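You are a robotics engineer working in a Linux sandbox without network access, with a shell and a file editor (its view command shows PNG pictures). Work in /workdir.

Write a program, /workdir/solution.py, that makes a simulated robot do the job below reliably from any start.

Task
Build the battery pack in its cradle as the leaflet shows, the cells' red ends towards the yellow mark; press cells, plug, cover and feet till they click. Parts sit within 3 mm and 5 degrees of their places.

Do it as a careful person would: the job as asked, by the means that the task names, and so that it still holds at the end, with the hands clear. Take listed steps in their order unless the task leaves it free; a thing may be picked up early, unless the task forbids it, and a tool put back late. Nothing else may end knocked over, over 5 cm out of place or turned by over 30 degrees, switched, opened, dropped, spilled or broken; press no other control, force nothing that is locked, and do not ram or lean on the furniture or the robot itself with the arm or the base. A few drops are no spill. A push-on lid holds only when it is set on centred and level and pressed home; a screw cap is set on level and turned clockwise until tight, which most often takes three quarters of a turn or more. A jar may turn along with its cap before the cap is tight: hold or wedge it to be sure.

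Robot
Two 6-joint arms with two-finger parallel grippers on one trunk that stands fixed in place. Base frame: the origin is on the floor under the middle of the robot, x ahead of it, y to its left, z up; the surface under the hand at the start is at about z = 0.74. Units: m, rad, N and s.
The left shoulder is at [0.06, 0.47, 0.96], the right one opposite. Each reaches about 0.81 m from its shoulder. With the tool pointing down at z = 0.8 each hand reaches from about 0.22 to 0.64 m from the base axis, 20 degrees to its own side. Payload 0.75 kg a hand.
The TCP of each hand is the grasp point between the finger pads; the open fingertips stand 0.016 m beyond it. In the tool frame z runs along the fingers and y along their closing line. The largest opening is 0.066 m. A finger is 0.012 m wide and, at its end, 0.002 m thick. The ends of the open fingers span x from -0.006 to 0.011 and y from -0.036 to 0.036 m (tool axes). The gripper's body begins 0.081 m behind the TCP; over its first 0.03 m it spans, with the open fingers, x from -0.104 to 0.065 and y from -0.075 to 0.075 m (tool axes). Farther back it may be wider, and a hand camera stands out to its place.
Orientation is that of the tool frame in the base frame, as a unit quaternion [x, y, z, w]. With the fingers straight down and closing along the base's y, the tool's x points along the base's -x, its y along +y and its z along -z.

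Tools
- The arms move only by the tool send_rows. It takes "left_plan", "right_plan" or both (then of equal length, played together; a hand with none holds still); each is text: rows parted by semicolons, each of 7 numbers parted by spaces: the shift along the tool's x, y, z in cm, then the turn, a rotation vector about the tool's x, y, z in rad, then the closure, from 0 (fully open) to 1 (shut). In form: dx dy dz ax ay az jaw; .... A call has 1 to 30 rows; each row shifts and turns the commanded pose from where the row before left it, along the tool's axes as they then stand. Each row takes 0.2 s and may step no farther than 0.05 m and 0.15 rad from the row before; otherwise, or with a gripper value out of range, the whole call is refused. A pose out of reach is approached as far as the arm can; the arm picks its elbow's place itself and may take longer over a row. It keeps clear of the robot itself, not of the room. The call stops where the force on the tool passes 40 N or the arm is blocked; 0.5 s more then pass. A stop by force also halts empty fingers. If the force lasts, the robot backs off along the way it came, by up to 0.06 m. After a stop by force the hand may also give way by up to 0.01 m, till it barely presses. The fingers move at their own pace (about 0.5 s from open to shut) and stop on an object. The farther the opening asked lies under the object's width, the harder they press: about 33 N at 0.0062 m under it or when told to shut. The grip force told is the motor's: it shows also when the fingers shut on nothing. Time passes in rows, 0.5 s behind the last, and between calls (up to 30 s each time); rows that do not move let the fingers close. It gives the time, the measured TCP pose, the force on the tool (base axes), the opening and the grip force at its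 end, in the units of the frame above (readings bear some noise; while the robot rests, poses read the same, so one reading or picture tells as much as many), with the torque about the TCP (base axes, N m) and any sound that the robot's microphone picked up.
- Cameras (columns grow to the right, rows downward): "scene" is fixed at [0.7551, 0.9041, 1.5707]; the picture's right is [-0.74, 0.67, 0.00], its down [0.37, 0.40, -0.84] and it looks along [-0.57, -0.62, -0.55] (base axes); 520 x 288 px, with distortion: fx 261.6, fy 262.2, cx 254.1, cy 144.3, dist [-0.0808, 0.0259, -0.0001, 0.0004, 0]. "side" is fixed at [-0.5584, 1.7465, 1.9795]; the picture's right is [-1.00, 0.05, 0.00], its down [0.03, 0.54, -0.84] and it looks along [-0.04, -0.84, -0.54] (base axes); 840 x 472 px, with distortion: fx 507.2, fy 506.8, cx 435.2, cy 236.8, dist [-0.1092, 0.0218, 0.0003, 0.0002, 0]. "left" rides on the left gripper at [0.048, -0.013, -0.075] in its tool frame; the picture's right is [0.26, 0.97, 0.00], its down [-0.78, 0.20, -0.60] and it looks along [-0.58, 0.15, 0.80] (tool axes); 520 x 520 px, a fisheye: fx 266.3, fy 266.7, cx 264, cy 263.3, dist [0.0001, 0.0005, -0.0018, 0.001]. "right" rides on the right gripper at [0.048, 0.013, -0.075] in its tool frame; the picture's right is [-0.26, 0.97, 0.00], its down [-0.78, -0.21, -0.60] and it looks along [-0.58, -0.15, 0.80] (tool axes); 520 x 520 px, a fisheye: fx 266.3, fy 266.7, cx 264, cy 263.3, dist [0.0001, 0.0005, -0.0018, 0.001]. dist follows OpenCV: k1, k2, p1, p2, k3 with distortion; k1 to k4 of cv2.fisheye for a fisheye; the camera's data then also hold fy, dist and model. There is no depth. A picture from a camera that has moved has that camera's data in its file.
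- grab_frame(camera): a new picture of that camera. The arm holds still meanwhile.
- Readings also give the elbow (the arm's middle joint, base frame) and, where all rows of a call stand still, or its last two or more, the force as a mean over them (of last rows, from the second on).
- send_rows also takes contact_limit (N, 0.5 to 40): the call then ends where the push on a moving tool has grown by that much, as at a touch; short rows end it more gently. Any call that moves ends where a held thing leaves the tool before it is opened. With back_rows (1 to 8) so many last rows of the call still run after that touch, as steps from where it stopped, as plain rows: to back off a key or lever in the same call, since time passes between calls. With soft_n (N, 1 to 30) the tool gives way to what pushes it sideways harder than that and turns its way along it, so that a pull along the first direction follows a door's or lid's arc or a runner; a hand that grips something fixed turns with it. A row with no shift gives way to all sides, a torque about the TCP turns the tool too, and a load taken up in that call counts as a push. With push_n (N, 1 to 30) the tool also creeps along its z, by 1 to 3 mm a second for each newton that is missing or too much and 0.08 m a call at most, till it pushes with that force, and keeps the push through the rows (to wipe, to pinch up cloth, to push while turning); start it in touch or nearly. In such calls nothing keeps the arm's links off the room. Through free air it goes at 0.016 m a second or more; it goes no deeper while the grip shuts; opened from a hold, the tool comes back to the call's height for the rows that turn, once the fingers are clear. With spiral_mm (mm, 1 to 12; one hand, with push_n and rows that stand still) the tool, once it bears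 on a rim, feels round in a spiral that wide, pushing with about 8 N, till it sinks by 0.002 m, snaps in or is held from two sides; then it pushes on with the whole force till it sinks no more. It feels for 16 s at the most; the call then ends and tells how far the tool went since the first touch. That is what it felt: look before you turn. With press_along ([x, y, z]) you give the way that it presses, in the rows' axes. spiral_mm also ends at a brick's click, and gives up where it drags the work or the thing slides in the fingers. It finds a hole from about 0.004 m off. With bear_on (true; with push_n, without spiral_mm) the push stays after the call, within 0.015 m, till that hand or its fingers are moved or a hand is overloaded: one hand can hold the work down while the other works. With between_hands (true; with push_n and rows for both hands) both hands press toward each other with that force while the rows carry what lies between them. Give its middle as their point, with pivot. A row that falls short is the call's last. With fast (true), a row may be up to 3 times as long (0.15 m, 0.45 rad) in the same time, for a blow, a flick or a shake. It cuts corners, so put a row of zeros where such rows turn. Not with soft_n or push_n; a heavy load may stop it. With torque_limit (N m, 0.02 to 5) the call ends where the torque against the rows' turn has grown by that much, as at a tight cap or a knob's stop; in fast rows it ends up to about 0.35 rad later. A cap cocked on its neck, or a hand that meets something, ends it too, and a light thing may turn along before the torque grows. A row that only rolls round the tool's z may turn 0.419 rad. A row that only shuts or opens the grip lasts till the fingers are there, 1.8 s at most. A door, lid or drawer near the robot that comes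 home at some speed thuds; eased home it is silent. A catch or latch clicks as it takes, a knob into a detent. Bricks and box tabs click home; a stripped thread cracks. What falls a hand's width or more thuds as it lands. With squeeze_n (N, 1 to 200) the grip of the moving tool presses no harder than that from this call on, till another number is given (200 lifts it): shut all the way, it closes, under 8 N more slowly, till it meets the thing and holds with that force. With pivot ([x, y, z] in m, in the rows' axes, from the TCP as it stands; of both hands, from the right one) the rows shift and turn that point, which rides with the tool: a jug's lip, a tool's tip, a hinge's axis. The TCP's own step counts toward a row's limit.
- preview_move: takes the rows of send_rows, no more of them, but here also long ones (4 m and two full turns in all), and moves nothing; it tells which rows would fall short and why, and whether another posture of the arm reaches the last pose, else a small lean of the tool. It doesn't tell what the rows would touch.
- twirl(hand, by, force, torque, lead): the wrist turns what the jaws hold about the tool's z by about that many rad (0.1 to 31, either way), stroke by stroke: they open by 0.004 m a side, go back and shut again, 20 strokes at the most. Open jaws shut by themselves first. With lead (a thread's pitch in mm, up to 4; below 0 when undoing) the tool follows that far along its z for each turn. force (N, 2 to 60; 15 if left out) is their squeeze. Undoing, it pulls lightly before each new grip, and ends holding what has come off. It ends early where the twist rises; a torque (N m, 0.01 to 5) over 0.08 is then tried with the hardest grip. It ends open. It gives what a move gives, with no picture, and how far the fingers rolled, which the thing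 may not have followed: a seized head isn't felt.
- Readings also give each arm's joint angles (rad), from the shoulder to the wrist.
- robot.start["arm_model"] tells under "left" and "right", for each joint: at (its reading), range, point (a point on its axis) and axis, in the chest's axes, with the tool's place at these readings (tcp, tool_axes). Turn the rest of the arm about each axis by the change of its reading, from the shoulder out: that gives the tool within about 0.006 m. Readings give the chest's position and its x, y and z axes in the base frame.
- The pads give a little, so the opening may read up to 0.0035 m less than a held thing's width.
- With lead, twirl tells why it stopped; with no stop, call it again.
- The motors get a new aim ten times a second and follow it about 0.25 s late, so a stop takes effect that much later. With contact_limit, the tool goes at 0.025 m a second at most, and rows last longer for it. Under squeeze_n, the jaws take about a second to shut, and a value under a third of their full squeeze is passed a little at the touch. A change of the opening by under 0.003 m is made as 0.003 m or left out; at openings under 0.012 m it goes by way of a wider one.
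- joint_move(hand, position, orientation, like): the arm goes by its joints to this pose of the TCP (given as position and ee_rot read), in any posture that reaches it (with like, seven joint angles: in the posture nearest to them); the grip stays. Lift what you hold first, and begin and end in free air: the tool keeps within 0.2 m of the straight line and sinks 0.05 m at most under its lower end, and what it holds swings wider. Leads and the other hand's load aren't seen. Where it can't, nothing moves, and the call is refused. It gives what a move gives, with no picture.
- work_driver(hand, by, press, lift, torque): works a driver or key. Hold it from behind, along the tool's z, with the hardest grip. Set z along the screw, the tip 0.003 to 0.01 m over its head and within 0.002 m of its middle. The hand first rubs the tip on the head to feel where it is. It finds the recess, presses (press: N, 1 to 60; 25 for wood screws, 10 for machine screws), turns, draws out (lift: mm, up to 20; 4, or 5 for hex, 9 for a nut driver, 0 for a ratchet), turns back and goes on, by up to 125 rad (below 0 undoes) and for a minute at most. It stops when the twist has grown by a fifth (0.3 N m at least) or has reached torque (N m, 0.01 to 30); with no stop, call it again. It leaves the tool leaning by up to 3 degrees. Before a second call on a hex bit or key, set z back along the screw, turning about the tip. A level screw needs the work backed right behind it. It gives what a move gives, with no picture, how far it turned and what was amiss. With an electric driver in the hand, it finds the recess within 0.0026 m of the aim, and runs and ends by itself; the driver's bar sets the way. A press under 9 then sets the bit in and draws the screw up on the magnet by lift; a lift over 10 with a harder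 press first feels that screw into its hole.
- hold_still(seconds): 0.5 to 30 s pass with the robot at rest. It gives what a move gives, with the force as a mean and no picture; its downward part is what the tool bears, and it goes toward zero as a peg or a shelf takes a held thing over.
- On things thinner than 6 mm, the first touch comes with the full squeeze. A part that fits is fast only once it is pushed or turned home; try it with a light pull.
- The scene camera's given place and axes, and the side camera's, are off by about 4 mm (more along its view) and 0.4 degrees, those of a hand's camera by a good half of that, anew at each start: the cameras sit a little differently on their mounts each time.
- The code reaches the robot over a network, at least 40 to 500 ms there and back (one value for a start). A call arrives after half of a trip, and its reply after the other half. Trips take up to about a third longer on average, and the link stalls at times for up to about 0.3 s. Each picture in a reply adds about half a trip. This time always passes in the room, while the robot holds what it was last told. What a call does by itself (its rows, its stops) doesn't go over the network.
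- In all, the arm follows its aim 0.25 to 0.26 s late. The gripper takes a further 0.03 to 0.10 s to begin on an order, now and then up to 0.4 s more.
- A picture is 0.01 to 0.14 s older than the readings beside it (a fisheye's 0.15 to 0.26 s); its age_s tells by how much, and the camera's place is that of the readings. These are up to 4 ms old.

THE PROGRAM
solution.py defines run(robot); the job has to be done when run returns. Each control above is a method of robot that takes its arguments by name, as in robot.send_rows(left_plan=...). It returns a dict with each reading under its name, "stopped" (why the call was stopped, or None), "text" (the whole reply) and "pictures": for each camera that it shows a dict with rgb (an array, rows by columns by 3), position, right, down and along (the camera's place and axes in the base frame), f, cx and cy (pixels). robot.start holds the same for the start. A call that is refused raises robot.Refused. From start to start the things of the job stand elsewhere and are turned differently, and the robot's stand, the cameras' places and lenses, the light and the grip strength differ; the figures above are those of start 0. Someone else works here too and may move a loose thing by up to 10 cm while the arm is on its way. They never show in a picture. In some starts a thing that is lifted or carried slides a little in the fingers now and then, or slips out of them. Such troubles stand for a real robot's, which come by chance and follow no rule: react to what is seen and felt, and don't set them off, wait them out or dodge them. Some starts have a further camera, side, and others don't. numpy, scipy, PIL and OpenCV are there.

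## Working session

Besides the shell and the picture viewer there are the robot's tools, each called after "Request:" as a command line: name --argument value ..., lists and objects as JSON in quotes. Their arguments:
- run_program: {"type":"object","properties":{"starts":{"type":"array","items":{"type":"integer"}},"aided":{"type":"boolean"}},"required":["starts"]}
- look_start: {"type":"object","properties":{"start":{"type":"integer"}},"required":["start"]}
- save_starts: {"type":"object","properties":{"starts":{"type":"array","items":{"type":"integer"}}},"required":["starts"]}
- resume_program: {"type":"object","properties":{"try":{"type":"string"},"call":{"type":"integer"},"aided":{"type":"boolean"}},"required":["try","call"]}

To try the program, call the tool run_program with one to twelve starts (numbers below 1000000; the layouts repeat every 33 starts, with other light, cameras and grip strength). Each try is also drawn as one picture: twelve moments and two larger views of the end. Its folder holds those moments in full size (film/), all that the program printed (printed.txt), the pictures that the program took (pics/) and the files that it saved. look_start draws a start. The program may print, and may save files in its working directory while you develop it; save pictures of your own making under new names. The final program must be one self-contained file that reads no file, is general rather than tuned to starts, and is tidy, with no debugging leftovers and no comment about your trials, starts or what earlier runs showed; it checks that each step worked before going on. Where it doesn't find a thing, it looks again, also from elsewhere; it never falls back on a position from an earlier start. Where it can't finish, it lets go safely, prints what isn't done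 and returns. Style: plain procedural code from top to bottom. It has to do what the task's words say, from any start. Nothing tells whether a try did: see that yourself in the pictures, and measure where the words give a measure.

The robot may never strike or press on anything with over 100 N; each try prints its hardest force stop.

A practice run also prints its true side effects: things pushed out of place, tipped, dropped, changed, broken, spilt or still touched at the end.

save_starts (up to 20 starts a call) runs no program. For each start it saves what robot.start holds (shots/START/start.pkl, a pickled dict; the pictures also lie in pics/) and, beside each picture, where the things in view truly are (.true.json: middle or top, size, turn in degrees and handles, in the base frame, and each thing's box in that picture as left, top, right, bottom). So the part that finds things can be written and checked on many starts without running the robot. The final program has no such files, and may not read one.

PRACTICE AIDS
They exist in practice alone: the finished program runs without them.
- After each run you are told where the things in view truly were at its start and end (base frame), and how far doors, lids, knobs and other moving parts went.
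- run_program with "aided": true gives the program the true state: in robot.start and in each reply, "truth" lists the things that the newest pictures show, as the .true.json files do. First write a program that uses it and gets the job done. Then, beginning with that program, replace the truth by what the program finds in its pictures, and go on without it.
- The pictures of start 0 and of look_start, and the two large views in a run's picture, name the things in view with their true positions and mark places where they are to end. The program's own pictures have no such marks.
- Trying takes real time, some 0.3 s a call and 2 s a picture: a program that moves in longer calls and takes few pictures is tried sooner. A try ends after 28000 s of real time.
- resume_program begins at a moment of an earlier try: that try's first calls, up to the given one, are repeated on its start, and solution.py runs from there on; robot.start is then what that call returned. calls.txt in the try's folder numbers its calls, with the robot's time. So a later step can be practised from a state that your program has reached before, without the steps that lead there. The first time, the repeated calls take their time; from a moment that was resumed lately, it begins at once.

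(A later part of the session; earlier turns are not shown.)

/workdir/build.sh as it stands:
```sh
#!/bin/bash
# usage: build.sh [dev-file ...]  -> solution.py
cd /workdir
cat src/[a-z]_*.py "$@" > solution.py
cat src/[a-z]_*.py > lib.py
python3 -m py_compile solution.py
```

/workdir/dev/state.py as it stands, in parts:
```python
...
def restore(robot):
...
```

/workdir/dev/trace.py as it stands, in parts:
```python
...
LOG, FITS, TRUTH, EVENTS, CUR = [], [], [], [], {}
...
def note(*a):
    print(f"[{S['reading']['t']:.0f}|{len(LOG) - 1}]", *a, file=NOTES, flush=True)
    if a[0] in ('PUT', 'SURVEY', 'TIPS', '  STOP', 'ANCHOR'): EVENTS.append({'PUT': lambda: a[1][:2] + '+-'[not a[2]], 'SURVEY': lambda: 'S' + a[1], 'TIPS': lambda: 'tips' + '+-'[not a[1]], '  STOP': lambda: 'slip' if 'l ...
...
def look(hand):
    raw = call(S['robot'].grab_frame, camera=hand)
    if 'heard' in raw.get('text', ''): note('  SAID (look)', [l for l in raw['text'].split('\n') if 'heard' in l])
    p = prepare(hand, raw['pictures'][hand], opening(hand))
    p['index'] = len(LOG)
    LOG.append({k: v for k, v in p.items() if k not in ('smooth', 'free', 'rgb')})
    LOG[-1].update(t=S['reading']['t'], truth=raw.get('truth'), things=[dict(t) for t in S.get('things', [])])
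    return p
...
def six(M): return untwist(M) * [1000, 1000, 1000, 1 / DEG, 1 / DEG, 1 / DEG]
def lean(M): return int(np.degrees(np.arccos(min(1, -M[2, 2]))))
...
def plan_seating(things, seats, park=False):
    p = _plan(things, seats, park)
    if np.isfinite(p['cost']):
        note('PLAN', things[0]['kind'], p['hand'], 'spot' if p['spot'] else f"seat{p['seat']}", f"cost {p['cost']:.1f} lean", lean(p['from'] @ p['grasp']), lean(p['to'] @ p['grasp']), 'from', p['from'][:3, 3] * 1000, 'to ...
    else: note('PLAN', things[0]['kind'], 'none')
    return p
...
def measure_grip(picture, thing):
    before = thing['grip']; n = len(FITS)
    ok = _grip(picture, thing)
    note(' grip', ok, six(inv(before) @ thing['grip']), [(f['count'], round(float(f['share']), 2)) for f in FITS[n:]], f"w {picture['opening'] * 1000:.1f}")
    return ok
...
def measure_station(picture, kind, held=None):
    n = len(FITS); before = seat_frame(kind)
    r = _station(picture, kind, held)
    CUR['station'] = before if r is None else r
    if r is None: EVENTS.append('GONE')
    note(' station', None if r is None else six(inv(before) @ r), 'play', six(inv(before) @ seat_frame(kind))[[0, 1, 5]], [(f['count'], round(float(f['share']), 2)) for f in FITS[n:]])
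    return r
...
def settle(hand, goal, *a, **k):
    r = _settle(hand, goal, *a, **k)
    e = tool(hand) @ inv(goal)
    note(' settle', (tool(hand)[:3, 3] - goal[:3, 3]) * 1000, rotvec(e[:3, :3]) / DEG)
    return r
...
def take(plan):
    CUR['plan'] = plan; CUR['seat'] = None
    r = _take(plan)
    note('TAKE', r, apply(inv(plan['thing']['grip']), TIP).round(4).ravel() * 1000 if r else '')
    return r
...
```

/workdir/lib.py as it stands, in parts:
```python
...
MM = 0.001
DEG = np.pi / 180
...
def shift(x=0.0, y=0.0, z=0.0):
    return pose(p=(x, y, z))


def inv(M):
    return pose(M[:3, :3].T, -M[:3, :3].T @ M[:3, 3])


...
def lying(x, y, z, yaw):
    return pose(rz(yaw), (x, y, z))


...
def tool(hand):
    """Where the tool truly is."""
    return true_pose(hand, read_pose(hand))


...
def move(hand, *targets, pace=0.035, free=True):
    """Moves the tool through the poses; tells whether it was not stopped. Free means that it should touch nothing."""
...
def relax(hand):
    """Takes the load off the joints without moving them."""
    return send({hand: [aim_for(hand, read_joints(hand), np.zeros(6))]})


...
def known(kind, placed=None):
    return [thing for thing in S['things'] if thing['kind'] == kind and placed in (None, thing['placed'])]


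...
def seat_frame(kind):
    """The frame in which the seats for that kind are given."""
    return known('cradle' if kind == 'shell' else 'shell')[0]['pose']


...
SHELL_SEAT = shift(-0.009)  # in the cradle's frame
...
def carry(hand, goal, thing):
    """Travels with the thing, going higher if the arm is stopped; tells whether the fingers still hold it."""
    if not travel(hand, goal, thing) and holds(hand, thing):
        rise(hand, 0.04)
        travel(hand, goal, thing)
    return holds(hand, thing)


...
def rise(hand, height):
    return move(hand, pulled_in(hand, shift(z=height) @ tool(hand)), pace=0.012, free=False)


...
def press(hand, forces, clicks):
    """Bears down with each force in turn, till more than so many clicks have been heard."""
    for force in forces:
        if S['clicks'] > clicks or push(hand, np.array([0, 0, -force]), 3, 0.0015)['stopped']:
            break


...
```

```bash
cd /workdir && cat src/c_shapes.py | head -150; grep -n "SURVEY\|PUT\|PLAN\|TAKE" runs/035_start153/notes.txt | cut -c1-170 | head -60
```

```text
# ---------------------------------------------------------------- the things' shapes (mm)
# Each thing has x along its length and z up, from the middle of its underside. The shell's x points to its
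# tongue, the cradle's to its mark. Cell and plug are taken from their centres: a cell's x points to its
# red end, the plug's to its comb.

# The silhouettes of the open fingers in the tool frame: ends of each edge and the way out of it.
FINGER_EDGES = [((7.5, 32.8, 16.7), (0.6, 32.4, 15.2), (0, 0, 1)), ((7.5, -33.3, 16.7), (0.6, -32.6, 15.3), (0, 0, 1)),
                ((-1.05, 32.25, 12.01), (-16.46, 36.15, -41.5), (-1, -1, 0)),
                ((-1.45, -32.28, 12.11), (-17.68, -35.61, -41.22), (-1, 1, 0)),
                ((8.62, 34.4, 14.78), (11.53, 62.45, -21.17), (1, 1, 0.5)),
                ((8.44, -34.94, 14.76), (12.53, -63.35, -20.83), (1, -1, 0.5))]
CRADLE_TOP = TABLE + 6 * MM
# The plate's ends are left out in the middle, where the end stops could be taken for them.
PLATE_EDGES = np.vstack([*(edge((-137, 39.9 * s, 0), (137, 39.9 * s, 0), (0, s, 0), BRIGHT, 4, 5) for s in (1, -1)),
                         *(edge((137 * e, 21 * s, 0), (137 * e, 37 * s, 0), (e, 0, 0), BRIGHT, 2)
                           for s in (1, -1) for e in (1, -1))])
MARK_EDGES = np.vstack([edge((135.6, -22, 0), (135.6, 22, 0), (1, 0, 0), YELLOW),
                        *(edge((128, 21.8 * s, 0), (135.6, 21.8 * s, 0), (0, s, 0), YELLOW, 2) for s in (1, -1))])
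TONGUE_EDGES = np.vstack([edge((126.7, -27, 3.7), (126.7, 27, 3.7), (1, 0, 0), YELLOW, 2),
                          *(edge((111, 27.1 * s, 3.7), (126.7, 27.1 * s, 3.7), (0, s, 0), YELLOW, 2) for s in (1, -1))])
DIVIDERS = [(np.eye(4), MM * np.array([x - 1.5, y, 0]), MM * np.array([x + 1.5, y + 19, 17.5]))
            for x in (-105, -35, 35, 105) for y in (-24, 5)]
X_FOR_Z = [2, 1, 0, 5, 4, 3, 8, 7, 6, 9, 10, 11]  # the columns of an outline, with x and z swapped


def plate_shape(viewer):
    return PLATE_EDGES


def cradle_shape(viewer):
    return np.vstack([PLATE_EDGES, MARK_EDGES])


def holder_shape(viewer):
    return rectangle(-121.8, 121.8, -45.9, 45.9, 3, BLUE, 5, 4)


def shell_shape(viewer):
    """The silhouette and, till the cover is on, the tongue and the metal contacts that face the viewer."""
    if known('cover', True):
        return box_outline((-110, -29, 0), (110, 29, 24.2), viewer, DARK, 2)
    body = box_outline((-110, -28.9, 0), (110, 28.9, 7), viewer, DARK)
    edges = [body[body[:, 0] < 0.1095], TONGUE_EDGES]
    for x, facing in [(bay + 33.1 * end, -end) for bay in (-70, 0, 70) for end in (1, -1)]:
        if (viewer[0] - x * MM) * facing > 0.3 * viewer[2]:
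            edges += [rectangle(7.4, 15, y - 3.65, y + 3.65, x, BRIGHT, 1.7)[:, X_FOR_Z] for y in (14.5, -14.5)]
    edges = np.vstack(edges)
    return edges[~hidden(edges[:, :3], viewer, DIVIDERS)]


def box_shape(low, high, colour, step):
    return lambda viewer: box_outline(low, high, viewer, colour, step)


def foot_shape(viewer):
    """The top, which is lighter than the sides and than the shade around them."""
    return rectangle(-11.5, 11.5, -6.6, 6.6, 12, BRIGHT, 1.2)


def arc(x, first, last, outward, colour):
    angle = np.linspace(first, last, 11)[1:-1]
    c, s, none = np.cos(angle), np.sin(angle), 0 * angle
    places = np.c_[none + x, 8.9 * c, 8.9 * s] * MM
    return np.c_[places, none, -s, c, none + outward, none, none, np.tile(colour, (9, 1))]


def cell_shape(viewer):
    middle = np.arctan2(viewer[2], viewer[1])
    half = np.arccos(min(8.9 * MM / np.hypot(viewer[1], viewer[2]), 0.9))
    near, far = (middle - 0.85 * half, middle + 0.85 * half), (middle + half, middle + 2 * np.pi - half)
    edges = [arc(21.7, *near, -1, (RED - GREEN) / 2), arc(31.4, *(far if viewer[0] > 0.032 else near), 1, RED),
             arc(-32.2, *(far if viewer[0] < -0.032 else near), -1, GREEN)]
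    for angle in (middle - half, middle + half):
        out = np.array([0, np.cos(angle), np.sin(angle)])
        edges += [edge(out * 8.9 + [a, 0, 0], out * 8.9 + [b, 0, 0], out, colour, 2)
                  for a, b, colour in ((-32, 20, GREEN), (23, 30, RED))]
    return np.vstack(edges)


BOARD_BOX = (-61.6, -0.9, 0.5), (61.6, 0.9, 18)
PLUG_BOX = (-8, -19.9, -9.9), (8, 19.9, 9.9)
FOOT_BOX = (-11.8, -6.9, 0.7), (11.8, 6.9, 11.4)  # within its bevels
SHAPES = {'cradle': plate_shape, 'holder': holder_shape, 'shell': shell_shape, 'foot': foot_shape, 'cell': cell_shape,
          'cover': box_shape((-110, -29, 0), (110, 29, 16.2), DARK, 3), 'board': box_shape(*BOARD_BOX, GREEN, 2),
          'plug': box_shape(*PLUG_BOX, BRIGHT, 1.5)}
# In the fingers, a thing may be seen against any ground and in any shade.
HELD_SHAPES = {'foot': [box_shape(*FOOT_BOX, colour, 1.2) for colour in (DARK, BRIGHT)],
               'plug': [box_shape(*PLUG_BOX, colour, 1.5) for colour in (YELLOW, BRIGHT)]}
SHADED_SHAPES = {'board': [box_shape(*BOARD_BOX, EITHER, 2)], 'plug': [box_shape(*PLUG_BOX, EITHER, 1.5)]}


def mirrored(*boxes):
    """The boxes (x0, x1, y0, y1, z0, z1) and their images on the other sides of both middle lines."""
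    return [(*sorted([sx * b[0], sx * b[1]]), *sorted([sy * b[2], sy * b[3]]), *b[4:])
            for b in boxes for sx in (1, -1) for sy in (1, -1)]


# What each thing takes up; the first box is its bulk, which hides what lies behind it.
SOLIDS = {
    'cradle': [(-137, 137, -40, 40, -6, 0)] + mirrored((96, 114, 30, 37, 0, 8), (119, 126, 0, 18, 0, 8)),
    'holder': [(-122, 122, -46, 46, 0, 4)] + mirrored((0, 108, 21, 28, 0, 10), (47, 56, 34, 44, 0, 10)),
    'shell': [(-110, 128, -29, 29, 0, 3)] + mirrored(
        (0, 110, 25, 29, 0, 9), (33, 37, 5, 24, 0, 18), (103, 107, 5, 24, 0, 18), (53, 66, 0, 5, 0, 14),
        *((x - 4, x + 4, y - 1, y + 1, 0, 13) for x in (24, 46, 94) for y in (4, 24.5))),
    'cover': [(-110, 110, -29, 29, 0, 16)] + mirrored((63.5, 92.5, 0, 9.5, 0, 21)),
    'board': [(-62, 62, -1, 1, 0, 18)],
    'plug': [(-8, 8, -20, 20, -10, 10)],
    'foot': [(-12, 12, -7, 7, 0, 12)],
    'red end': [(23, 31, -6, 6, -6, 6)],
    'cell': [(-32, 32, -6.8, 6.8, -6.8, 6.8)] + [
        (x, x + 22, -w, w, -h, h) for x in (-33, -11, 11) for w, h in ((9, 3.5), (3.5, 9))],
}


def corners(box):
    return MM * np.array([[x, y, z] for x in box[:2] for y in box[2:4] for z in box[4:]])


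def bulk(thing, grow=0.0):
    box = np.reshape(SOLIDS[thing['kind']][0], (3, 2)) * MM
    return thing['pose'], box[:, 0] - grow, box[:, 1] + grow


def others(*but):
    """The bulks of all known things that may hide something, but for those given."""
    but += tuple(known('holder') + known('shell') + known('cover', True))
    return [bulk(thing, MM) for thing in S['things'] if not any(thing is one for one in but)]


def raised(kind, offset):
    """By how much that change of pose raises the thing's highest corner."""
    points = corners(SOLIDS[kind][0])
    return (apply(offset, points) - points)[:, 2].max()


def covered(picture, things, grow=2.5):
    """Mask of the pixels that the things, grown by some mm, take up."""
    mask = np.zeros(picture['rgb'].shape[:2], np.uint8)
    to_camera = inv(eye(picture))
    for thing in things:
        box = np.add(SOLIDS[thing['kind']][0], np.array([-1, 1] * 3) * (grow + 1.5 * (thing['kind'] == 'cell')))
        box[5] += 5 * (thing['kind'] == 'shell')
        cuts = np.linspace(box[0], box[1], int((box[1] - box[0]) / 40) + 2)
        for piece in zip(cuts, cuts[1:]):
            at = pixels(picture, apply(to_camera @ thing['pose'], corners([*piece, *box[2:]])))
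            cv2.fillConvexPoly(mask, cv2.convexHull(np.int32(np.round(at))), 1)
    return mask > 0
1:[82|11] SURVEY 1116112
2:[82|11] PLAN cell right spot cost 1.5 lean 0 0 from [468.3 -73.2 754.5] to [ 600. -270.  749.]
9:[118|14] TAKE True [ 3.6 -0.1 -4.2 -5.1 -0.2 -2.9]
13:[135|16] PLAN cell right spot cost 1.4 lean 5 6 from [ 568.4 -165.5  748.4] to [ 525. -330.  749.]
20:[161|19] TAKE True [-4.1  0.  -4.   4.4  0.1 -1.6]
24:[176|21] PLAN cell left spot cost 3.6 lean 31 6 from [557.1  -2.5 751.9] to [360. 210. 749.]
32:[208|24] TAKE True [-3.3 -0.  -6.   5.2 -0.2 -3.8]
36:[225|26] PLAN shell left seat0 cost 2.8 lean 29 29 from [447.  157.9 739.6] to [495.4 -44.5 745.2]
43:[249|29] TAKE True [-25.2   0.2   6.2 -33.4   0.2   3.1]
54:[302|39] SURVEY 1116112
55:[316|39] PUT shell True
56:[316|39] PLAN cell right seat1 cost 0.1 lean 4 9 from [ 601.5 -268.9  746.4] to [509.9 -44.6 757.9]
63:[334|42] TAKE True [-3.6  0.2 -5.5  5.2  0.2 -5. ]
76:[361|45] PUT cell True
77:[361|45] PLAN cell left seat0 cost 0.3 lean 5 15 from [358.4 212.8 750.8] to [509.6  25.2 757.9]
84:[383|48] TAKE True [ -1.7   0.1  -4.1 -10.4   0.1  -3.5]
97:[409|51] PUT cell True
98:[409|51] PLAN cell right seat0 cost 0.1 lean 1 0 from [ 620.1 -392.   745.8] to [ 509.  -114.5  757.9]
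105:[432|54] TAKE True [-0.9  0.2 -5.9  7.8  0.3 -4.4]
119:[476|65] SURVEY 1116112out
120:[489|65] PUT cell True
121:[489|65] PLAN shell right seat0 cost 0.3 lean 11 11 from [497.2 -45.1 748.4] to [495.4 -44.5 745.2]
128:[504|68] TAKE True [-3.6  0.2  0.1  5.2  0.2 -0.3]
189:[685|86] SURVEY 1116112out
190:[697|86] PUT shell False
191:[697|86] PLAN shell right seat0 cost 0.3 lean 11 11 from [499.  -45.4 748.6] to [495.4 -44.5 745.2]
198:[713|89] TAKE True [-3.6  0.2  0.4  5.2  0.2 -0. ]
261:[871|107] SURVEY 1116112out
262:[882|107] PUT shell False
263:[882|107] PLAN shell right seat0 cost 0.3 lean 11 11 from [499.8 -45.8 748.8] to [495.4 -44.5 745.2]
270:[897|110] TAKE True [-2.7  0.2 -0.1  6.1  0.2 -0.5]
333:[1060|128] SURVEY 1116112out
334:[1077|128] PUT shell True
335:[1077|128] PLAN shell right seat0 cost 0.3 lean 11 11 from [501.7 -45.7 749.3] to [495.4 -44.5 745.2]
342:[1092|131] TAKE True [-2.6  0.2  0.1  6.2  0.2 -0.4]
405:[1263|149] SURVEY 1116112out
406:[1288|149] PUT shell False
407:[1288|149] PLAN shell right seat0 cost 0.3 lean 12 11 from [503.4 -45.6 749.8] to [495.4 -44.5 745.2]
414:[1304|152] TAKE True [-2.8  0.2 -0.3  6.   0.2 -0.7]
476:[1474|170] SURVEY 1116112out
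477:[1498|170] PUT shell False
478:[1498|170] PLAN shell right seat0 cost 0.3 lean 12 11 from [504.4 -45.4 750.8] to [495.4 -44.5 745.2]
485:[1516|173] TAKE True [-2.2  0.2 -0.5  6.6  0.2 -0.9]
546:[1692|191] SURVEY 1116112out
547:[1716|191] PUT shell False
548:[1716|191] PLAN shell right seat0 cost 0.6 lean 12 11 from [505.9 -45.1 751. ] to [495.4 -44.5 745.2]
555:[1733|194] TAKE True [-2.   0.1  0.5  6.8  0.2  0. ]
618:[1888|212] SURVEY 1116112out
619:[1910|212] PUT shell False
620:[1910|212] PLAN shell right seat0 cost 0.4 lean 12 11 from [509.6 -44.4 751.1] to [495.4 -44.5 745.2]
627:[1925|215] TAKE True [-3.9  0.2 -1.   4.9  0.2 -1.4]
688:[2110|233] SURVEY 1116112out
689:[2132|233] PUT shell False
690:[2132|233] PLAN shell right seat0 cost 0.3 lean 12 11 from [512.9 -44.9 751. ] to [495.4 -44.5 745.2]
697:[2147|236] TAKE True [-2.7  0.1  1.   6.1  0.1  0.6]
760:[2309|254] SURVEY 1116112out
761:[2325|254] PUT shell False
762:[2325|254] PLAN shell right seat0 cost 0.3 lean 12 11 from [513.9 -44.8 751.1] to [495.4 -44.5 745.2]
769:[2339|257] TAKE True [-3.2  0.1  1.   5.6  0.2  0.6]
831:[2514|275] SURVEY 1116112out
```

```bash
cd /workdir && sed -n 36,54p runs/035_start153/notes.txt | cut -c1-190; echo; sed -n 105,190p runs/035_start153/notes.txt | cut -c1-190
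```

```text
[225|26] PLAN shell left seat0 cost 2.8 lean 29 29 from [447.  157.9 739.6] to [495.4 -44.5 745.2]
[234|27]  track True [-0.4 -0.2 -0.2 -0.3 -0.2  0. ] 270 0.94
[237|27]  settle [-0.8  0.  -1. ] [-0.2 -0.  -0.3]
[237|28]  track True [-0.2 -0.   0.3 -0.3 -0.   0.1] 239 0.97
[239|28]  settle [-0.6 -0.2 -0.9] [-0.1  0.1 -0. ]
[246|28]  settle [ 0.6 -0.1  1.5] [0. 0. 0.]
[249|29]  grip True [-0.  -0.3 -0.1 -0.  -0.1 -0.1] [(185, 1.0), (185, 1.0)] w 57.6
[249|29] TAKE True [-25.2   0.2   6.2 -33.4   0.2   3.1]
[261|30]  grip True [ 0.1 -0.  -0.1 -0.1  0.2  0. ] [(185, 1.0), (185, 1.0)] w 57.6
[261|30]  station [-0.  -0.6 -0.1 -0.   0.  -0.1] play [0. 0. 0.] [(44, 0.96)]
[263|30]  settle [-0.   0.5 -2.6] [ 0.4 -0.  -0.2]
[263|31]  grip True [ 0.   0.  -0.   0.1  0.  -0. ] [(183, 0.99), (183, 0.99)] w 57.6
[263|31]  station [ 0.  -0.4  0.4 -0.   0.1 -0.1] play [0. 0. 0.] [(89, 0.8)]
[271|31]  settle [-1.1 -0.5 -0.4] [-0.1  0.1 -0.3]
[274|31]   push 3 [ 0.4  0.  -0.3] 8.9
[276|31]   push 8 [ 0.7  0.4 -0.3] 16.8
[276|31] LOWER True clicks 0
[278|31]  jaw 80.0 66.0
[302|39] SURVEY 1116112

[432|54] TAKE True [-0.9  0.2 -5.9  7.8  0.3 -4.4]
[438|55]  grip True [-1.3  0.1  2.   0.   1.5 -0.1] [(38, 0.73), (47, 0.87)] w 16.8
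[438|55]  station [ 1.4 -0.7  0.1 -0.   0.1  0.2] play [ 0.  -0.   0.1] [(64, 0.98), (93, 1.0)]
[440|55]  settle [-1.4 -1.5 -1.2] [-0.1  0.3 -0. ]
[440|56]  grip True [-0.1  0.1  0.1 -0.   0.2  0.1] [(41, 0.76), (40, 0.75)] w 16.8
[440|56]  station [ 0.1 -0.7  0.1 -0.   0.1  0.1] play [0. 0. 0.] [(55, 0.98), (66, 0.99)]
[442|56]  settle [-0.  -0.7 -1.9] [-0.1  0.4  0. ]
[446|56]   push 3 [0.4 1.  5.1] 7.6
[447|56]   SAID heard: snap
[447|56]   push 8 [0.2 0.3 0.9] 13.9
[447|56] LOWER True clicks 1
[451|56]  jaw 40.0 36.0
[453|56]  jaw 32.0 30.4
[456|57]  station [ 0.3  0.5  0.2  0.  -0.   0.2] play [-0.3  0.9  0.1] [(125, 0.98), (81, 0.49)]
[476|65] SURVEY 1116112out
[489|65] PUT cell True
[489|65] PLAN shell right seat0 cost 0.3 lean 11 11 from [497.2 -45.1 748.4] to [495.4 -44.5 745.2]
[494|66]  track True [ 0.3 -1.1 -0.2 -0.1 -0.2 -0.2] 234 0.98
[497|66]  settle [1.7 0.5 3.2] [ 0.6 -0.3 -0.4]
[497|67]  track True [-0.   0.1  0.1 -0.  -0.   0. ] 215 0.92
[499|67]  settle [1.1 0.2 1.6] [ 0.4 -0.4 -0.1]
[501|67]  settle [-0.2 -0.3 -0.3] [-0.3 -0.1  0.4]
[504|68]  grip True [-0.8 -0.2  1.3 -0.2 -0.1 -0.4] [(161, 0.97), (162, 0.98)] w 57.6
[504|68] TAKE True [-3.6  0.2  0.1  5.2  0.2 -0.3]
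[507|69]  grip True [-0.1  0.   0.  -0.  -0.   0. ] [(161, 0.97), (160, 0.96)] w 57.6
[507|69]  station [-0.  -0.6 -0.2 -0.   0.   0. ] play [0. 0. 0.] [(41, 0.91)]
[510|69]  settle [ 0.4 -0.6  0.3] [ 0.  -0.3  0.1]
[510|70]  grip True [-0.  0. -0. -0.  0. -0.] [(161, 0.97), (161, 0.97)] w 57.6
[510|70]  station [-0.1 -0.8  0.5 -0.   0.2  0.1] play [0. 0. 0.] [(94, 0.91)]
[512|70]  settle [-0.3 -0.2 -0.9] [-0.2  0.1  0. ]
[516|70]   push 3 [-0.1 -0.4  3.7] 8.3
[518|70]   push 8 [-0.1 -0.5  3.6] 15.0
[535|70]   SAID the right tool went since the first touch: [-0.0025, 0.0002, 0.0]
[535|70] ANCHOR right [491.5 -52.4 764.2]
[536|70]   push spiral [-0.2 -2.7  3.8] 0
[538|70]   push 3 [-0.1 -2.2  3.4] 8.0
[539|70]   push 8 [-0.1 -2.   3.3] 12.4
[542|70] LOWER False clicks 0
[542|71]  grip True [ 0.1 -0.   0.2  0.   0.1  0.5] [(159, 0.96), (159, 0.96)] w 57.6
[542|71]  station [ 0.1 -0.9  0.5 -0.   0.1  0. ] play [0. 0. 0.] [(74, 0.94)]
[544|71]  settle [-0.1  2.2 -0.9] [-0.   0.   0.1]
[544|72]  grip True [ 0. -0. -0.  0.  0. -0.] [(161, 0.98), (160, 0.97)] w 57.6
[544|72]  station [ 0.  -0.7  0.2 -0.   0.2  0.1] play [0. 0. 0.] [(103, 0.97)]
[547|72]  settle [0.3 0.5 1.7] [-0.1  0.  -0. ]
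[551|72]   push 3 [0.1 0.1 4.3] 12.8
[553|72]   push 8 [-0.   0.2  4.3] 18.0
[570|72]   SAID the right tool went since the first touch: [-0.0006, 0.0007, 0.0009]
[570|72] ANCHOR right [494.4 -52.3 764.9]
[571|72]   push spiral [-0.3 -0.9  5. ] 0
[572|72]   push 3 [-0.4 -0.9  4.9] 10.6
[574|72]   push 8 [-0.5 -0.7  4.6] 17.8
[577|72] LOWER False clicks 0
[577|73]  grip True [-0.  -0.   0.   0.3  1.4  0.4] [(162, 0.98), (162, 0.98)] w 57.6
[577|73]  station [-0.  -0.7  0.2 -0.   0.1  0. ] play [0. 0. 0.] [(69, 0.93)]
[579|73]  settle [ 0.2 -0.4  0.6] [ 0.3 -0.   0.1]
[579|74]  grip True [-0.1  0.   0.1  0.  -0.  -0. ] [(160, 0.98), (160, 0.98)] w 57.6
[579|74]  station [ 0.  -0.8  0.1 -0.   0.2  0.1] play [0. 0. 0.] [(96, 0.94)]
[586|74]  settle [0.4 0.3 1.2] [ 0.2 -0.1  0.2]
[590|74]   push 3 [ 0.4 -0.4  4.4] 8.1
[592|74]   push 8 [ 0.3 -0.3  4.2] 14.8
[609|74]   SAID the right tool went since the first touch: [0.0003, 0.0008, 0.0003]
[609|74] ANCHOR right [494.4 -52.2 764.2]
[610|74]   push spiral [-0.4 -0.3  4.4] 0
[612|74]   push 3 [-0.5 -0.4  4.2] 7.4
[613|74]   push 8 [-0.6 -0.2  4. ] 16.7
[616|74] LOWER False clicks 0
[616|75]  grip True [ 0.1  0.  -0.   0.  -0.1 -0.1] [(160, 0.97), (160, 0.97)] w 57.6
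[616|75]  station [-0.1 -0.9  0.5 -0.   0.2  0. ] play [0. 0. 0.] [(97, 0.92)]
[618|75]  settle [-0.6 -0.9  0.7] [-0.2 -0.   0.2]
[618|76]  grip True [ 0.   0.  -0.   0.1  0.  -0. ] [(161, 0.98), (161, 0.98)] w 57.6
[618|76]  station [-0.  -0.8  0.5 -0.   0.1  0.1] play [0. 0. 0.] [(97, 0.96)]
[623|76]  settle [-0.3 -0.3  0.1] [-0.  0. -0.]
[626|76]   push 3 [-3.9  3.5  7. ] 6.8
[628|76]   push 8 [-4.3  4.   6.9] 12.0
[645|76]   SAID the right tool went since the first touch: [-0.0049, -0.0036, -0.0029]
[645|76] ANCHOR right [493.4 -52.1 764.2]
[646|76]   push spiral [-0.2 -1.1  3.7] 0
[648|76]   push 3 [-0.1 -1.2  3.7] 5.5
[650|76]   push 8 [-0.3 -1.   3.5] 14.4
[652|76] LOWER False clicks 0
[654|77]  grip True [-0.   0.   0.2 -0.1 -0.7 -0. ] [(161, 0.98), (160, 0.97)] w 57.6
[659|77]   push 2.0 [0.2 2.3 3.9] 6.4
[662|77]  jaw 80.0 66.0
[665|78]  track True [ 0.5  1.3  1.1 -0.1 -0.1  1. ] 233 0.98
[685|86] SURVEY 1116112out
[697|86] PUT shell False
```

```bash
cd /workdir && cat > tshell.py <<'EOF'
import glob, re
import numpy as np
for f in sorted(glob.glob('runs/03[0-5]_start*/notes.txt')):
    L = open(f).read().split('\n')
    i = 0
    n = 0
    while i < len(L):
        if 'PLAN shell' in L[i] and 'seat' in L[i]:
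            hand = L[i].split()[3]; lean = re.search(r'lean (\d+) (\d+)', L[i]).groups()
            j = i + 1; tips = None; pushes = []
            while j < len(L) and 'PLAN' not in L[j]:
                if 'TAKE True' in L[j]: tips = np.array(re.search(r'True \[(.*)\]', L[j]).group(1).split(), float)
                m = re.search(r'push 8 \[(.*)\]', L[j])
                if m: pushes.append(np.array(m.group(1).split(), float))
                j += 1
            n += 1
            if tips is not None and pushes and (n <= 3):
                k = 0 if tips[2] < tips[5] else 3
                print(f[5:-10], hand[0], lean[1], 'tip x %.0f z %.1f' % (tips[k], tips[k + 2]), 'push z', [p[2] for p in pushes][:4])
        i += 1
EOF
./py tshell.py | sed 's/np.float64//g'
```

```text
030_start100 l 6 tip x -80 z 1.6 push z [(0.1)]
030_start101 l 6 tip x -20 z 1.6 push z [(-0.1)]
030_start102 r 29 tip x 77 z 3.0 push z [(3.9), (0.8), (5.5), (0.9)]
030_start102 r 11 tip x 3 z 2.1 push z [(4.3), (-0.0)]
030_start103 l 0 tip x -36 z 0.6 push z [(0.1)]
030_start104 l 29 tip x -64 z 2.9 push z [(1.8), (0.8), (4.9), (3.5)]
030_start104 l 29 tip x -63 z 2.6 push z [(1.0), (0.7), (6.1), (-0.5)]
030_start105 l 18 tip x -18 z 3.1 push z [(0.8)]
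030_start106 l 36 tip x -62 z 3.5 push z [(2.1), (2.9), (2.9), (4.3)]
030_start106 l 36 tip x -63 z 3.5 push z [(0.6)]
030_start107 l 11 tip x -50 z 2.4 push z [(0.0)]
030_start108 l 0 tip x 9 z 1.1 push z [(0.3)]
030_start109 l 0 tip x -4 z 1.2 push z [(-0.1)]
030_start110 l 29 tip x -79 z 3.5 push z [(-0.5), (-0.7)]
030_start99 l 29 tip x -63 z 2.5 push z [(0.7)]
030_start99 r 6 tip x -6 z 1.6 push z [(2.6), (0.6)]
031_start104 r 6 tip x -4 z 6.0 push z [(-1.9)]
032_start106 r 11 tip x -2 z 1.6 push z [(0.8)]
034_start123 l 29 tip x -34 z 2.6 push z [(4.6), (0.2)]
034_start124 l 18 tip x -63 z 1.5 push z [(0.7)]
034_start125 l 0 tip x 20 z 1.9 push z [(2.4), (-0.3)]
034_start126 l 6 tip x -12 z 1.8 push z [(-0.5)]
034_start127 l 0 tip x -5 z 1.0 push z [(0.0)]
034_start128 l 6 tip x 4 z 1.5 push z [(0.0)]
034_start129 l 29 tip x -80 z 3.0 push z [(1.4)]
034_start130 l 18 tip x -65 z 2.2 push z [(0.8)]
034_start131 l 29 tip x -34 z 2.4 push z [(-0.2)]
034_start144 l 6 tip x -18 z 2.0 push z [(0.3)]
034_start144 l 11 tip x -2 z 2.0 push z [(3.5), (-0.8)]
034_start144 l 11 tip x -4 z 3.5 push z [(1.8), (0.6)]
034_start145 l 36 tip x -62 z 2.9 push z [(0.6)]
034_start146 l 11 tip x -33 z 1.9 push z [(0.1)]
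035_start147 l 11 tip x -79 z 3.6 push z [(-0.4)]
035_start148 l 18 tip x -19 z 3.0 push z [(1.3)]
035_start149 l 6 tip x -20 z 2.4 push z [(-0.9)]
035_start150 l 11 tip x -78 z 2.9 push z [(-1.4)]
035_start151 l 29 tip x -50 z 2.5 push z [(1.9), (1.2)]
035_start152 r 18 tip x 34 z 2.3 push z [(2.4), (1.1)]
035_start153 l 29 tip x -33 z 3.1 push z [(-0.3)]
035_start153 r 11 tip x 5 z -0.3 push z [(3.6), (3.3), (4.3), (4.6)]
035_start153 r 11 tip x 5 z -0.0 push z [(4.0), (3.7), (3.8), (3.6)]
035_start154 l 6 tip x -65 z 0.9 push z [(0.8)]
035_start155 l 11 tip x -36 z 2.1 push z [(-0.4)]
035_start159 l 6 tip x -10 z 0.8 push z [(-1.0)]
035_start165 l 29 tip x -64 z 2.9 push z [(1.1)]
035_start166 l 6 tip x -80 z 1.2 push z [(-0.5)]
```

```bash
cd /workdir && cat mkstate.py dev/cont.py; grep -n "" runs/035_start153/calls.txt | awk 'NR<4'; awk '$0 ~ /4[6-9][0-9]\.[0-9]/' runs/035_start153/calls.txt | cut -c1-100 | head -30; sed -n 1,60p src/b_see.py
```

```text
"""./py mkstate.py run pic : writes dev/state.py, which restores S as it was at that picture"""
from off import *
import sys, base64, zlib
d=pickle.load(open(sys.argv[1]+'/log.pkl','rb')); St=d['S']
keep={k:St[k] for k in ('offsets','mount','band','cradle','strangers','bare')}
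keep['strangers']=keep['strangers'][::10,::10].copy(); keep['bare']=keep['bare'][::10,::10].copy()
keep['things']=St['things'] if sys.argv[2]=='end' else d['pics'][int(sys.argv[2])]['things']
open('dev/state.py','w').write(f'''
import base64, zlib, pickle
def restore(robot):
    S.clear()
    S.update(robot=robot, reading=dict(robot.start), sightings={{}}, failed=[], clicks=0, slipped=False, doubt=False, goal={{}}, marks={{}})
    S.update(pickle.loads(zlib.decompress(base64.b64decode({base64.b64encode(zlib.compress(pickle.dumps(keep)))!r}))))
    for k in ('strangers', 'bare'): S[k] = np.repeat(np.repeat(S[k], 10, 0), 10, 1)[:MAP.shape[0], :MAP.shape[1]]
    S['let go at'] = {{}}
    for t in S['things']:
        if 'seat' in t: t['seat'] = next(s for s in FAR_ROW + NEAR_ROW + FOOT_SEATS + [BOARD_SEAT, PLUG_SEAT, COVER_SEAT, SHELL_SEAT] if np.allclose(s, t['seat']))
    S['aim'] = {{hand: read_pose(hand) for hand in HANDS}}
    S['jaw'] = {{hand: 0.0 if S['reading'][hand + '_grasp_force'] > 10 else opening(hand) for hand in HANDS}}
    for hand in HANDS: anchor(hand)
''')

def run(robot):
    restore(robot)
    look_around()
    print('undone', build_pack())
    for hand in HANDS: go_to_rest(hand)
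1:1 0.9 s joint_move
2:2 2.0 s joint_move
3:3 4.5 s send_rows
211 461.5 s send_rows
212 464.4 s send_rows
213 464.8 s grab_frame
214 465.3 s grab_frame
215 468.4 s send_rows
216 468.8 s grab_frame
217 469.4 s grab_frame
218 472.3 s send_rows
219 472.6 s grab_frame
220 473.2 s grab_frame
221 476.2 s send_rows
222 476.6 s grab_frame
223 477.2 s grab_frame
224 489.0 s send_rows
225 494.3 s send_rows
226 494.7 s grab_frame
227 496.6 s send_rows
228 497.0 s grab_frame
229 498.8 s send_rows
679 1462.6 s send_rows
680 1462.9 s grab_frame
681 1463.5 s grab_frame
682 1466.6 s send_rows
683 1467.0 s grab_frame
684 1467.6 s grab_frame
685 1470.5 s send_rows
686 1470.8 s grab_frame
687 1471.4 s grab_frame
688 1474.5 s send_rows
689 1474.9 s grab_frame


# ---------------------------------------------------------------- pictures

MOUNT = {hand: pose(orthonormal([[0.2563 * s, -0.7757, -0.5766],
                                 [0.9666, 0.2057 * s, 0.1529 * s],
                                 [0, -0.5966, 0.8026]]),
                    (0.0475, -0.0125 * s, -0.0746)) for hand, s in SIDE.items()}
# Corners of a hull around one open finger, in the tool frame (mm).
FINGER_HULL = MM * np.array([[9, 32.5, 16.8], [0, 32.2, 15.4], [-22, 35, -60], [-22, 38, -80], [12.5, 64, -22],
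                             [13, 95, -42], [16, 95, -62], [18, 38, -80]])


def pixels(lens, points):
    """Fisheye projection of points in the camera frame."""
    r = np.hypot(points[..., 0], points[..., 1]) + 1e-12
    angle = np.arctan2(r, points[..., 2])
    k, t = lens['dist'], angle * angle
    scale = angle * (1 + t * (k[0] + t * (k[1] + t * (k[2] + t * k[3])))) / r
    return np.stack([lens['cx'] + lens['f'] * scale * points[..., 0],
                     lens['cy'] + lens['fy'] * scale * points[..., 1]], -1)


def sample(image, at):
    flat = at.reshape(-1, 2).astype(np.float32)
    count = len(flat)
    flat = np.vstack([flat, np.zeros((1024 - count % 1024, 2), np.float32)]).reshape(-1, 1024, 2)
    values = cv2.remap(image, flat, None, cv2.INTER_LINEAR)
    return values.reshape(flat.shape[0] * 1024, -1)[:count].reshape(at.shape[:-1] + image.shape[2:])


def mount(hand):
    """The camera's pose in the tool frame."""
    return MOUNT[hand] @ twist(S['mount'][hand])


def eye(picture):
    """The camera's true pose when it took the picture."""
    return true_pose(picture['hand'], picture['tool']) @ mount(picture['hand'])


def free_view(picture):
    """Mask of the pixels that show neither the gripper nor the black rim."""
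    height, width = picture['rgb'].shape[:2]
    v, u = np.mgrid[:height, :width]
    u, v = (u - picture['cx']) / picture['f'], (v - picture['cy']) / picture['fy']
    rays = np.dstack([u, v, np.hypot(u, v) / np.tan(np.hypot(u, v) + 1e-9)]) @ mount(picture['hand'])[:3, :3].T
    free = ((np.hypot(u, v) < 1.1) & (unit(rays)[..., 2] > 0.02)).astype(np.uint8)
    mix = np.linspace(0, 1, 12)[:, None, None, None]
    for side in (1, -1):
        hull = (FINGER_HULL - [0, (WIDEST - picture['opening']) / 2, 0]) * [1, side, 1]
        points = apply(inv(mount(picture['hand'])), (hull[:, None] * mix + hull[None] * (1 - mix)).reshape(-1, 3))
        flat = cv2.convexHull((points[:, :2] / np.maximum(points[:, 2:], 0.002)).astype(np.float32))[:, 0]
        rim = unit(np.c_[flat, np.ones(len(flat))])
        rim = (rim[:, None] * (1 - mix[:, 0, 0]) + np.roll(rim, -1, 0)[:, None] * mix[:, 0, 0]).reshape(-1, 3)
        cv2.fillPoly(free, [np.int32(np.round(pixels(picture, rim)))], 0)
    return cv2.erode(free, np.ones((5, 5), np.uint8), borderValue=0).astype(np.float32)


def prepare(hand, raw, width):
```

```bash
cd /workdir && cat src/d_calib.py | sed -n 1,174p
```

```text
# ---------------------------------------------------------------- calibration

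LANDMARKS = {'holder': TABLE, 'shell': TABLE, 'cover': TABLE, 'cradle': CRADLE_TOP}  # with the height of each


def fit_mount(picture):
    """Measures how the camera sits on the hand from the open fingers' silhouettes."""
    hand = picture['hand']
    mirror = np.array([1, -SIDE[hand], 1])
    outline = np.vstack([edge(a * mirror, b * mirror, out * mirror, DARK, 2, 0.5) for a, b, out in FINGER_EDGES])
    whole = dict(picture, free=np.ones_like(picture['free']))
    camera = eye(picture)
    result = fit([whole], lambda viewer: outline, camera @ inv(mount(hand)), [0.003] * 3 + [0.004] * 3,
                 radii=(14, 9, 5, 3, 2, 2))
    if result['share'] > 0.5:
        note = inv(camera) @ result['pose'], loosened(result['info'], 0.2 * MM, 0.1 * DEG)
        S['sightings'][hand, tuple(joints(hand, picture['tool'])), None] = note


def loosened(info, length, angle):
    """The information that is left if a random shift and turn of that size come on top."""
    return info @ np.linalg.inv(np.eye(6) + np.diag([length ** 2] * 3 + [angle ** 2] * 3) @ info)


def carried_over(X, origin):
    """Turns a twist about origin, in base axes, into one of the pose X in its own axes."""
    R = X[:3, :3].T
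    return np.block([[R, R @ np.cross(X[:3, 3] - origin, np.eye(3))], [np.zeros((3, 3)), R]])


def calibrate():
    """Joint offsets, camera mounts and the landmarks' poses that best explain all sightings."""
    marks = S['marks']
    spread = np.r_[[1 * DEG, *[0.7 * DEG] * 2, *[2.5 * DEG] * 3, *[2.2 * MM] * 3, *[0.25 * DEG] * 3] * 2,
                   [1, 1, 1 * MM, 1] * len(marks)]
    for _ in range(5):
        now = np.concatenate([S[key][hand] for hand in HANDS for key in ('offsets', 'mount')]
                             + [(0, 0, X[2, 3] - LANDMARKS[kind], 0) for kind, X in marks.items()])
        H, g = np.diag(spread ** -2.0), now / spread ** 2
        for (hand, q, kind), (seen, info) in S['sightings'].items():
            first = 12 * HANDS.index(hand)
            J = np.zeros((6, len(now)))
            frame, arm = forward(hand, q + S['offsets'][hand]) if kind else (np.eye(4), None)
            X = marks.get(kind, np.eye(4))
            camera = frame @ mount(hand)
            J[:, first + 6:first + 12] = -carried_over(X, camera[:3, 3]) @ np.kron(np.eye(2), camera[:3, :3])
            if kind:
                J[:, first:first + 6] = -carried_over(X, frame[:3, 3]) @ arm
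                J[:, 24 + 4 * list(marks).index(kind):][:, :4] = np.eye(6)[:, [0, 1, 2, 5]]
            miss = untwist(inv(camera @ seen) @ X)
            weight = info / (1 + miss @ info @ miss / 25)
            H, g = H + J.T @ weight @ J, g + J.T @ weight @ miss
        step = -np.linalg.solve(H, g)
        for first, hand in zip((0, 12), HANDS):
            S['offsets'][hand] = S['offsets'][hand] + step[first:first + 6]
            S['mount'][hand] = S['mount'][hand] + step[first + 6:first + 12]
        for kind, change in zip(marks, step[24:].reshape(-1, 4)):
            marks[kind] = marks[kind] @ lying(*change)


def note_sighting(picture, kind, result):
    """Keeps a good fit of a landmark for the calibration; tells whether it was one."""
    if result['count'] < 50 or result['share'] < (0.82 if kind == 'cradle' else 0.75):
        return False
    X, info = result['pose'], loosened(result['info'], 0.3 * MM, 0.08 * DEG) * (0.1 if kind == 'shell' else 1)
    mark = S['marks'].setdefault(kind, lying(*X[:2, 3], LANDMARKS[kind], yaw_of(X)))
    if mark[:3, 0] @ X[:3, 0] < 0 and kind != 'shell':
        flip = np.diag([-1, -1, 1] * 2)
        X, info = X @ pose(rz(np.pi)), flip @ info @ flip
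    if np.linalg.norm(mark[:3, 3] - X[:3, 3]) > 0.08 or mark[:3, 0] @ X[:3, 0] < 0.97:
        return False
    S['sightings'][picture['hand'], tuple(joints(picture['hand'], picture['tool'])), kind] = inv(eye(picture)) @ X, info
    calibrate()
    return True


def past_cells(picture):
    """The picture without the cells, which may lie across the edges of anything."""
    cells = np.uint8(layers(picture)['green'] + layers(picture)['red'] > 0.5)
    return dict(picture, free=picture['free'] * (1 - cv2.dilate(cells, np.ones((7, 7), np.uint8))))


def search_landmark(pictures, kind):
    """Looks for the landmark anywhere in the pictures of one hand."""
    taken = [{'kind': other, 'pose': X} for other, X in S['marks'].items() if other != kind]
    for score, X in candidates(pictures, kind, BENCH_MIDDLE, BENCH_HALF, taken, 2):
        for picture in best_views(pictures, X[:3, 3], 2) if score > LEAST_SCORE[kind] else ():
            start, spread = shift(z=LANDMARKS[kind] - TABLE) @ X, [0.02, 0.02, 0.015, 4 * DEG, 4 * DEG, 10 * DEG]
            results = [fit([past_cells(picture)], SHAPES[kind], start, spread, radii=(*wide, 7, 5, 3, 2, 2))
                       for wide in ((9,), (24, 18, 14, 10))]
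            if note_sighting(picture, kind, max(results, key=lambda result: result['count'])):
                return


def track_landmarks(picture):
    """Fits the landmarks near where the calibration expects them."""
    picture = past_cells(picture)
    for kind in S['marks']:
        for doubt in (0.004, 0.01):
            start = scan(picture, SHAPES[kind], S['marks'][kind], 2 * doubt, 6 * doubt)
            if note_sighting(picture, kind, fit([picture], SHAPES[kind], start, [doubt] * 3 + [4 * doubt] * 3)):
                break


def view_pose(hand, point, distance, yaw, least_tilt=0):
    """A pose from which the camera sees the point past the fingertips, leaning no more than needed."""
    outward = unit(np.r_[point[:2] - shoulder(hand)[:2], 0])
    for tilt in np.arange(least_tilt, 60, 4) * DEG:
        R = rot(np.cross(outward, [0, 0, 1]) * tilt) @ rz(yaw) @ DOWN
        M = pose(R, point - R @ (MOUNT[hand][:3, 3] + distance * unit(np.array([-0.2, 0.05 * SIDE[hand], 1]))))
        if in_reach(hand, M):
            break
    return M


def swoop(hand, goal):
    """Goes to the pose by way of a safe height, for use while the bench is not yet mapped."""
    high = lambda M: pulled_in(hand, shift(z=max(0.94 - M[2, 3], 0)) @ M, 0.006)
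    move(hand, high(tool(hand)), high(goal), goal)


def rest_pose(hand):
    return pose(DOWN, (0.27, 0.44 * SIDE[hand], 0.98))


def overview():
    """Eight pictures that cover the bench."""
    pictures = []
    for x, left_y, right_y in ((0.36, 0.24, -0.17), (0.36, 0.02, -0.42), (0.58, 0.02, -0.40), (0.58, 0.22, -0.17)):
        move_both({hand: [view_pose(hand, np.array([x, y, TABLE]), 0.32, -0.26 * SIDE[hand])]
                   for hand, y in zip(HANDS, (left_y, right_y))})
        pictures += [look(hand) for hand in HANDS]
    return pictures


def towards_mark(pictures, X):
    """The cradle's pose with x towards the yellow mark, which a cell may hide."""
    ends = [X, X @ pose(rz(np.pi))]
    mark = plane((0.131, 0), (0.003, 0.02), 0, MM)
    maps = [evidence(pictures, apply(end, mark), ('yellow', 'green', 'red'))[0] for end in ends]
    return ends[np.argmax([(8 * one['yellow'] + one['green'] + one['red']).mean() for one in maps])]


def find_cradle(pictures):
    """Calibrates both arms on the big things and finds the cradle; tells whether that has worked."""
    for picture in pictures[:6]:
        fit_mount(picture)
    calibrate()
    for kind in LANDMARKS:
        for hand in HANDS:
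            search_landmark([picture for picture in pictures if picture['hand'] == hand], kind)
    for hand, y in (('left', 0.0), ('right', 0.0), ('left', 0.15), ('right', -0.15)):
        if 'cradle' not in S['marks'] or not any(one[0] == hand and one[2] for one in S['sightings']):
            swoop(OTHER[hand], rest_pose(OTHER[hand]))
            swoop(hand, view_pose(hand, np.array([0.47, y, TABLE]), 0.32, -1.2 * SIDE[hand]))
            picture = look(hand)
            for kind in LANDMARKS:
                search_landmark([picture], kind)
    if 'cradle' not in S['marks']:
        return False
    for picture in pictures:
        track_landmarks(picture)
    close = []
    for hand in HANDS:  # near views, with the wrist turned both ways
        swoop(OTHER[hand], rest_pose(OTHER[hand]))
        for yaw, tilt in ((-90, 24), (90, 12)):
            point = S['marks']['cradle'][:3, 3] + [0, 0.04 * SIDE[hand], 0]
            swoop(hand, view_pose(hand, point, 0.21, (yaw - 25) * SIDE[hand] * DEG, tilt))
            close.append(look(hand))
            track_landmarks(close[-1])
    S['cradle'] = towards_mark(pictures + close, S['marks']['cradle'])
    return True
```

```bash
cd /workdir && ./py mkstate.py runs/035_start153 66 && cat > dev/exp153.py <<'EOF'

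def run(robot):
    restore(robot)
    plan = plan_seating(known('shell', False), [seat_frame('shell') @ SHELL_SEAT])
    if not take(plan): return
    hand, thing = plan['hand'], plan['thing']
    carry(hand, shift(z=0.029) @ plan['to'] @ inv(thing['grip']), thing)
    CUR['seat'] = SHELL_SEAT
    for dyaw, dx, dy in ((0, 0, 0), (0.6, 0, 0), (-0.6, 0, 0), (1.2, 0, 0), (-1.2, 0, 0), (0, 1.5, 0), (0, -1.5, 0), (0, 0, 1.2), (0, 0, -1.2)):
        picture = look(hand); measure_grip(picture, thing)
        station = measure_station(picture, 'shell', thing)
        place = station @ SHELL_SEAT @ lying(dx * MM, dy * MM, 0, dyaw * DEG)
        goal = lambda h: shift(z=h) @ place @ inv(thing['grip'])
        settle(hand, goal(0.011), 0.0008, 0.003)
        move(hand, goal(0), pace=0.003, free=False)
        press(hand, (3, 8), 99)
        picture = look(hand); measure_grip(picture, thing)
        station = measure_station(picture, 'shell', thing)
        o = six(inv(station @ SHELL_SEAT) @ tool(hand) @ thing['grip'])
        note('TRY', dyaw, dx, dy, o)
        print(dyaw, dx, dy, o, len(LOG) - 1)
        relax(hand); rise(hand, 0.015 - o[2] * MM)
EOF
./build.sh dev/state.py dev/exp153.py dev/trace.py && echo built
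```

```text
built
```

Request:
resume_program --try "035_start153" --call 224

```text
start 153: the program ran to its end; ended at 630 s after 101 calls; force stops 0; side effects: pack shell is still touched; picture: runs/036_start153/film.png
truly, at the start (base frame, m): battery shell middle [0.451, 0.163, 0.747], turned 16.0 degrees; protection board middle [0.392, -0.05, 0.753], turned -90.0 degrees; battery cell middle [0.287, 0.058, 0.749], turned -90.0 degrees; battery cell middle [0.555, -0.001, 0.752], turned 34.0 degrees; battery cell middle [0.345, -0.03, 0.753], turned -180.0 degrees; battery cell middle [0.465, -0.069, 0.755], turned -164.0 degrees; battery cell middle [0.566, -0.161, 0.749], turned 6.0 degrees; battery cell middle [0.618, -0.386, 0.749], turned -29.0 degrees; plug block middle [0.557, -0.095, 0.748], turned 25.0 degrees; battery cover middle [0.419, -0.256, 0.75], turned -167.0 degrees; rubber foot middle [0.445, -0.397, 0.746], turned 66.0 degrees; rubber foot middle [0.311, -0.418, 0.746], turned 177.0 degrees; cell holder middle [0.353, -0.05, 0.745], turned -90.0 degrees; leaflet middle [0.754, -0.073, 0.873], turned -81.0 degrees; laptop drive middle [0.492, 0.325, 0.795], turned -125.0 degrees; dusty fan middle [0.447, -0.52, 0.746], turned -78.0 degrees
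truly, at the end (base frame, m): battery shell middle [0.493, -0.048, 0.768], turned -90.0 degrees; protection board middle [0.392, -0.05, 0.753], turned -90.0 degrees; battery cell middle [0.287, 0.058, 0.749], turned -90.0 degrees; battery cell middle [0.508, 0.03, 0.775], turned -89.0 degrees; battery cell middle [0.345, -0.03, 0.753], turned -180.0 degrees; battery cell middle [0.508, -0.039, 0.773], turned -90.0 degrees; battery cell middle [0.524, -0.327, 0.749], turned 16.0 degrees; battery cell middle [0.507, -0.109, 0.772], turned -89.0 degrees; plug block middle [0.557, -0.095, 0.748], turned 25.0 degrees; battery cover middle [0.419, -0.256, 0.75], turned -167.0 degrees; rubber foot middle [0.445, -0.397, 0.746], turned 66.0 degrees; rubber foot middle [0.311, -0.418, 0.746], turned 177.0 degrees; cell holder middle [0.353, -0.05, 0.745], turned -90.0 degrees; leaflet middle [0.754, -0.073, 0.873], turned -81.0 degrees; green network lead middle [0.465, 0.465, 0.743]; laptop drive middle [0.492, 0.325, 0.795], turned -125.0 degrees
0 0 0 [-2.2  0.5  4.4 -0.   1.4 -0.4] 4
0.6 0 0 [-1.7  0.3  4.7 -0.2  1.2 -0.2] 6
-0.6 0 0 [-1.4 -0.   4.4  0.   1.4 -0.5] 8
1.2 0 0 [-1.3  2.1  6.3  0.5  0.   1.1] 10
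-1.2 0 0 [-4.   0.6  4.7  0.2  1.7 -0.6] 12
0 1.5 0 [-0.5  0.1  4.2  0.3 -0.2 -0. ] 14
0 -1.5 0 [-4.5  0.8  4.7 -0.1  1.8 -0.5] 16
0 0 1.2 [-4.2  5.3  7.   1.1  0.5  0.2] 18
0 0 -1.2 [-0.4 -0.8  4.2  0.2  0.8 -0.2] 20
 clicks 0 cpu 5
```

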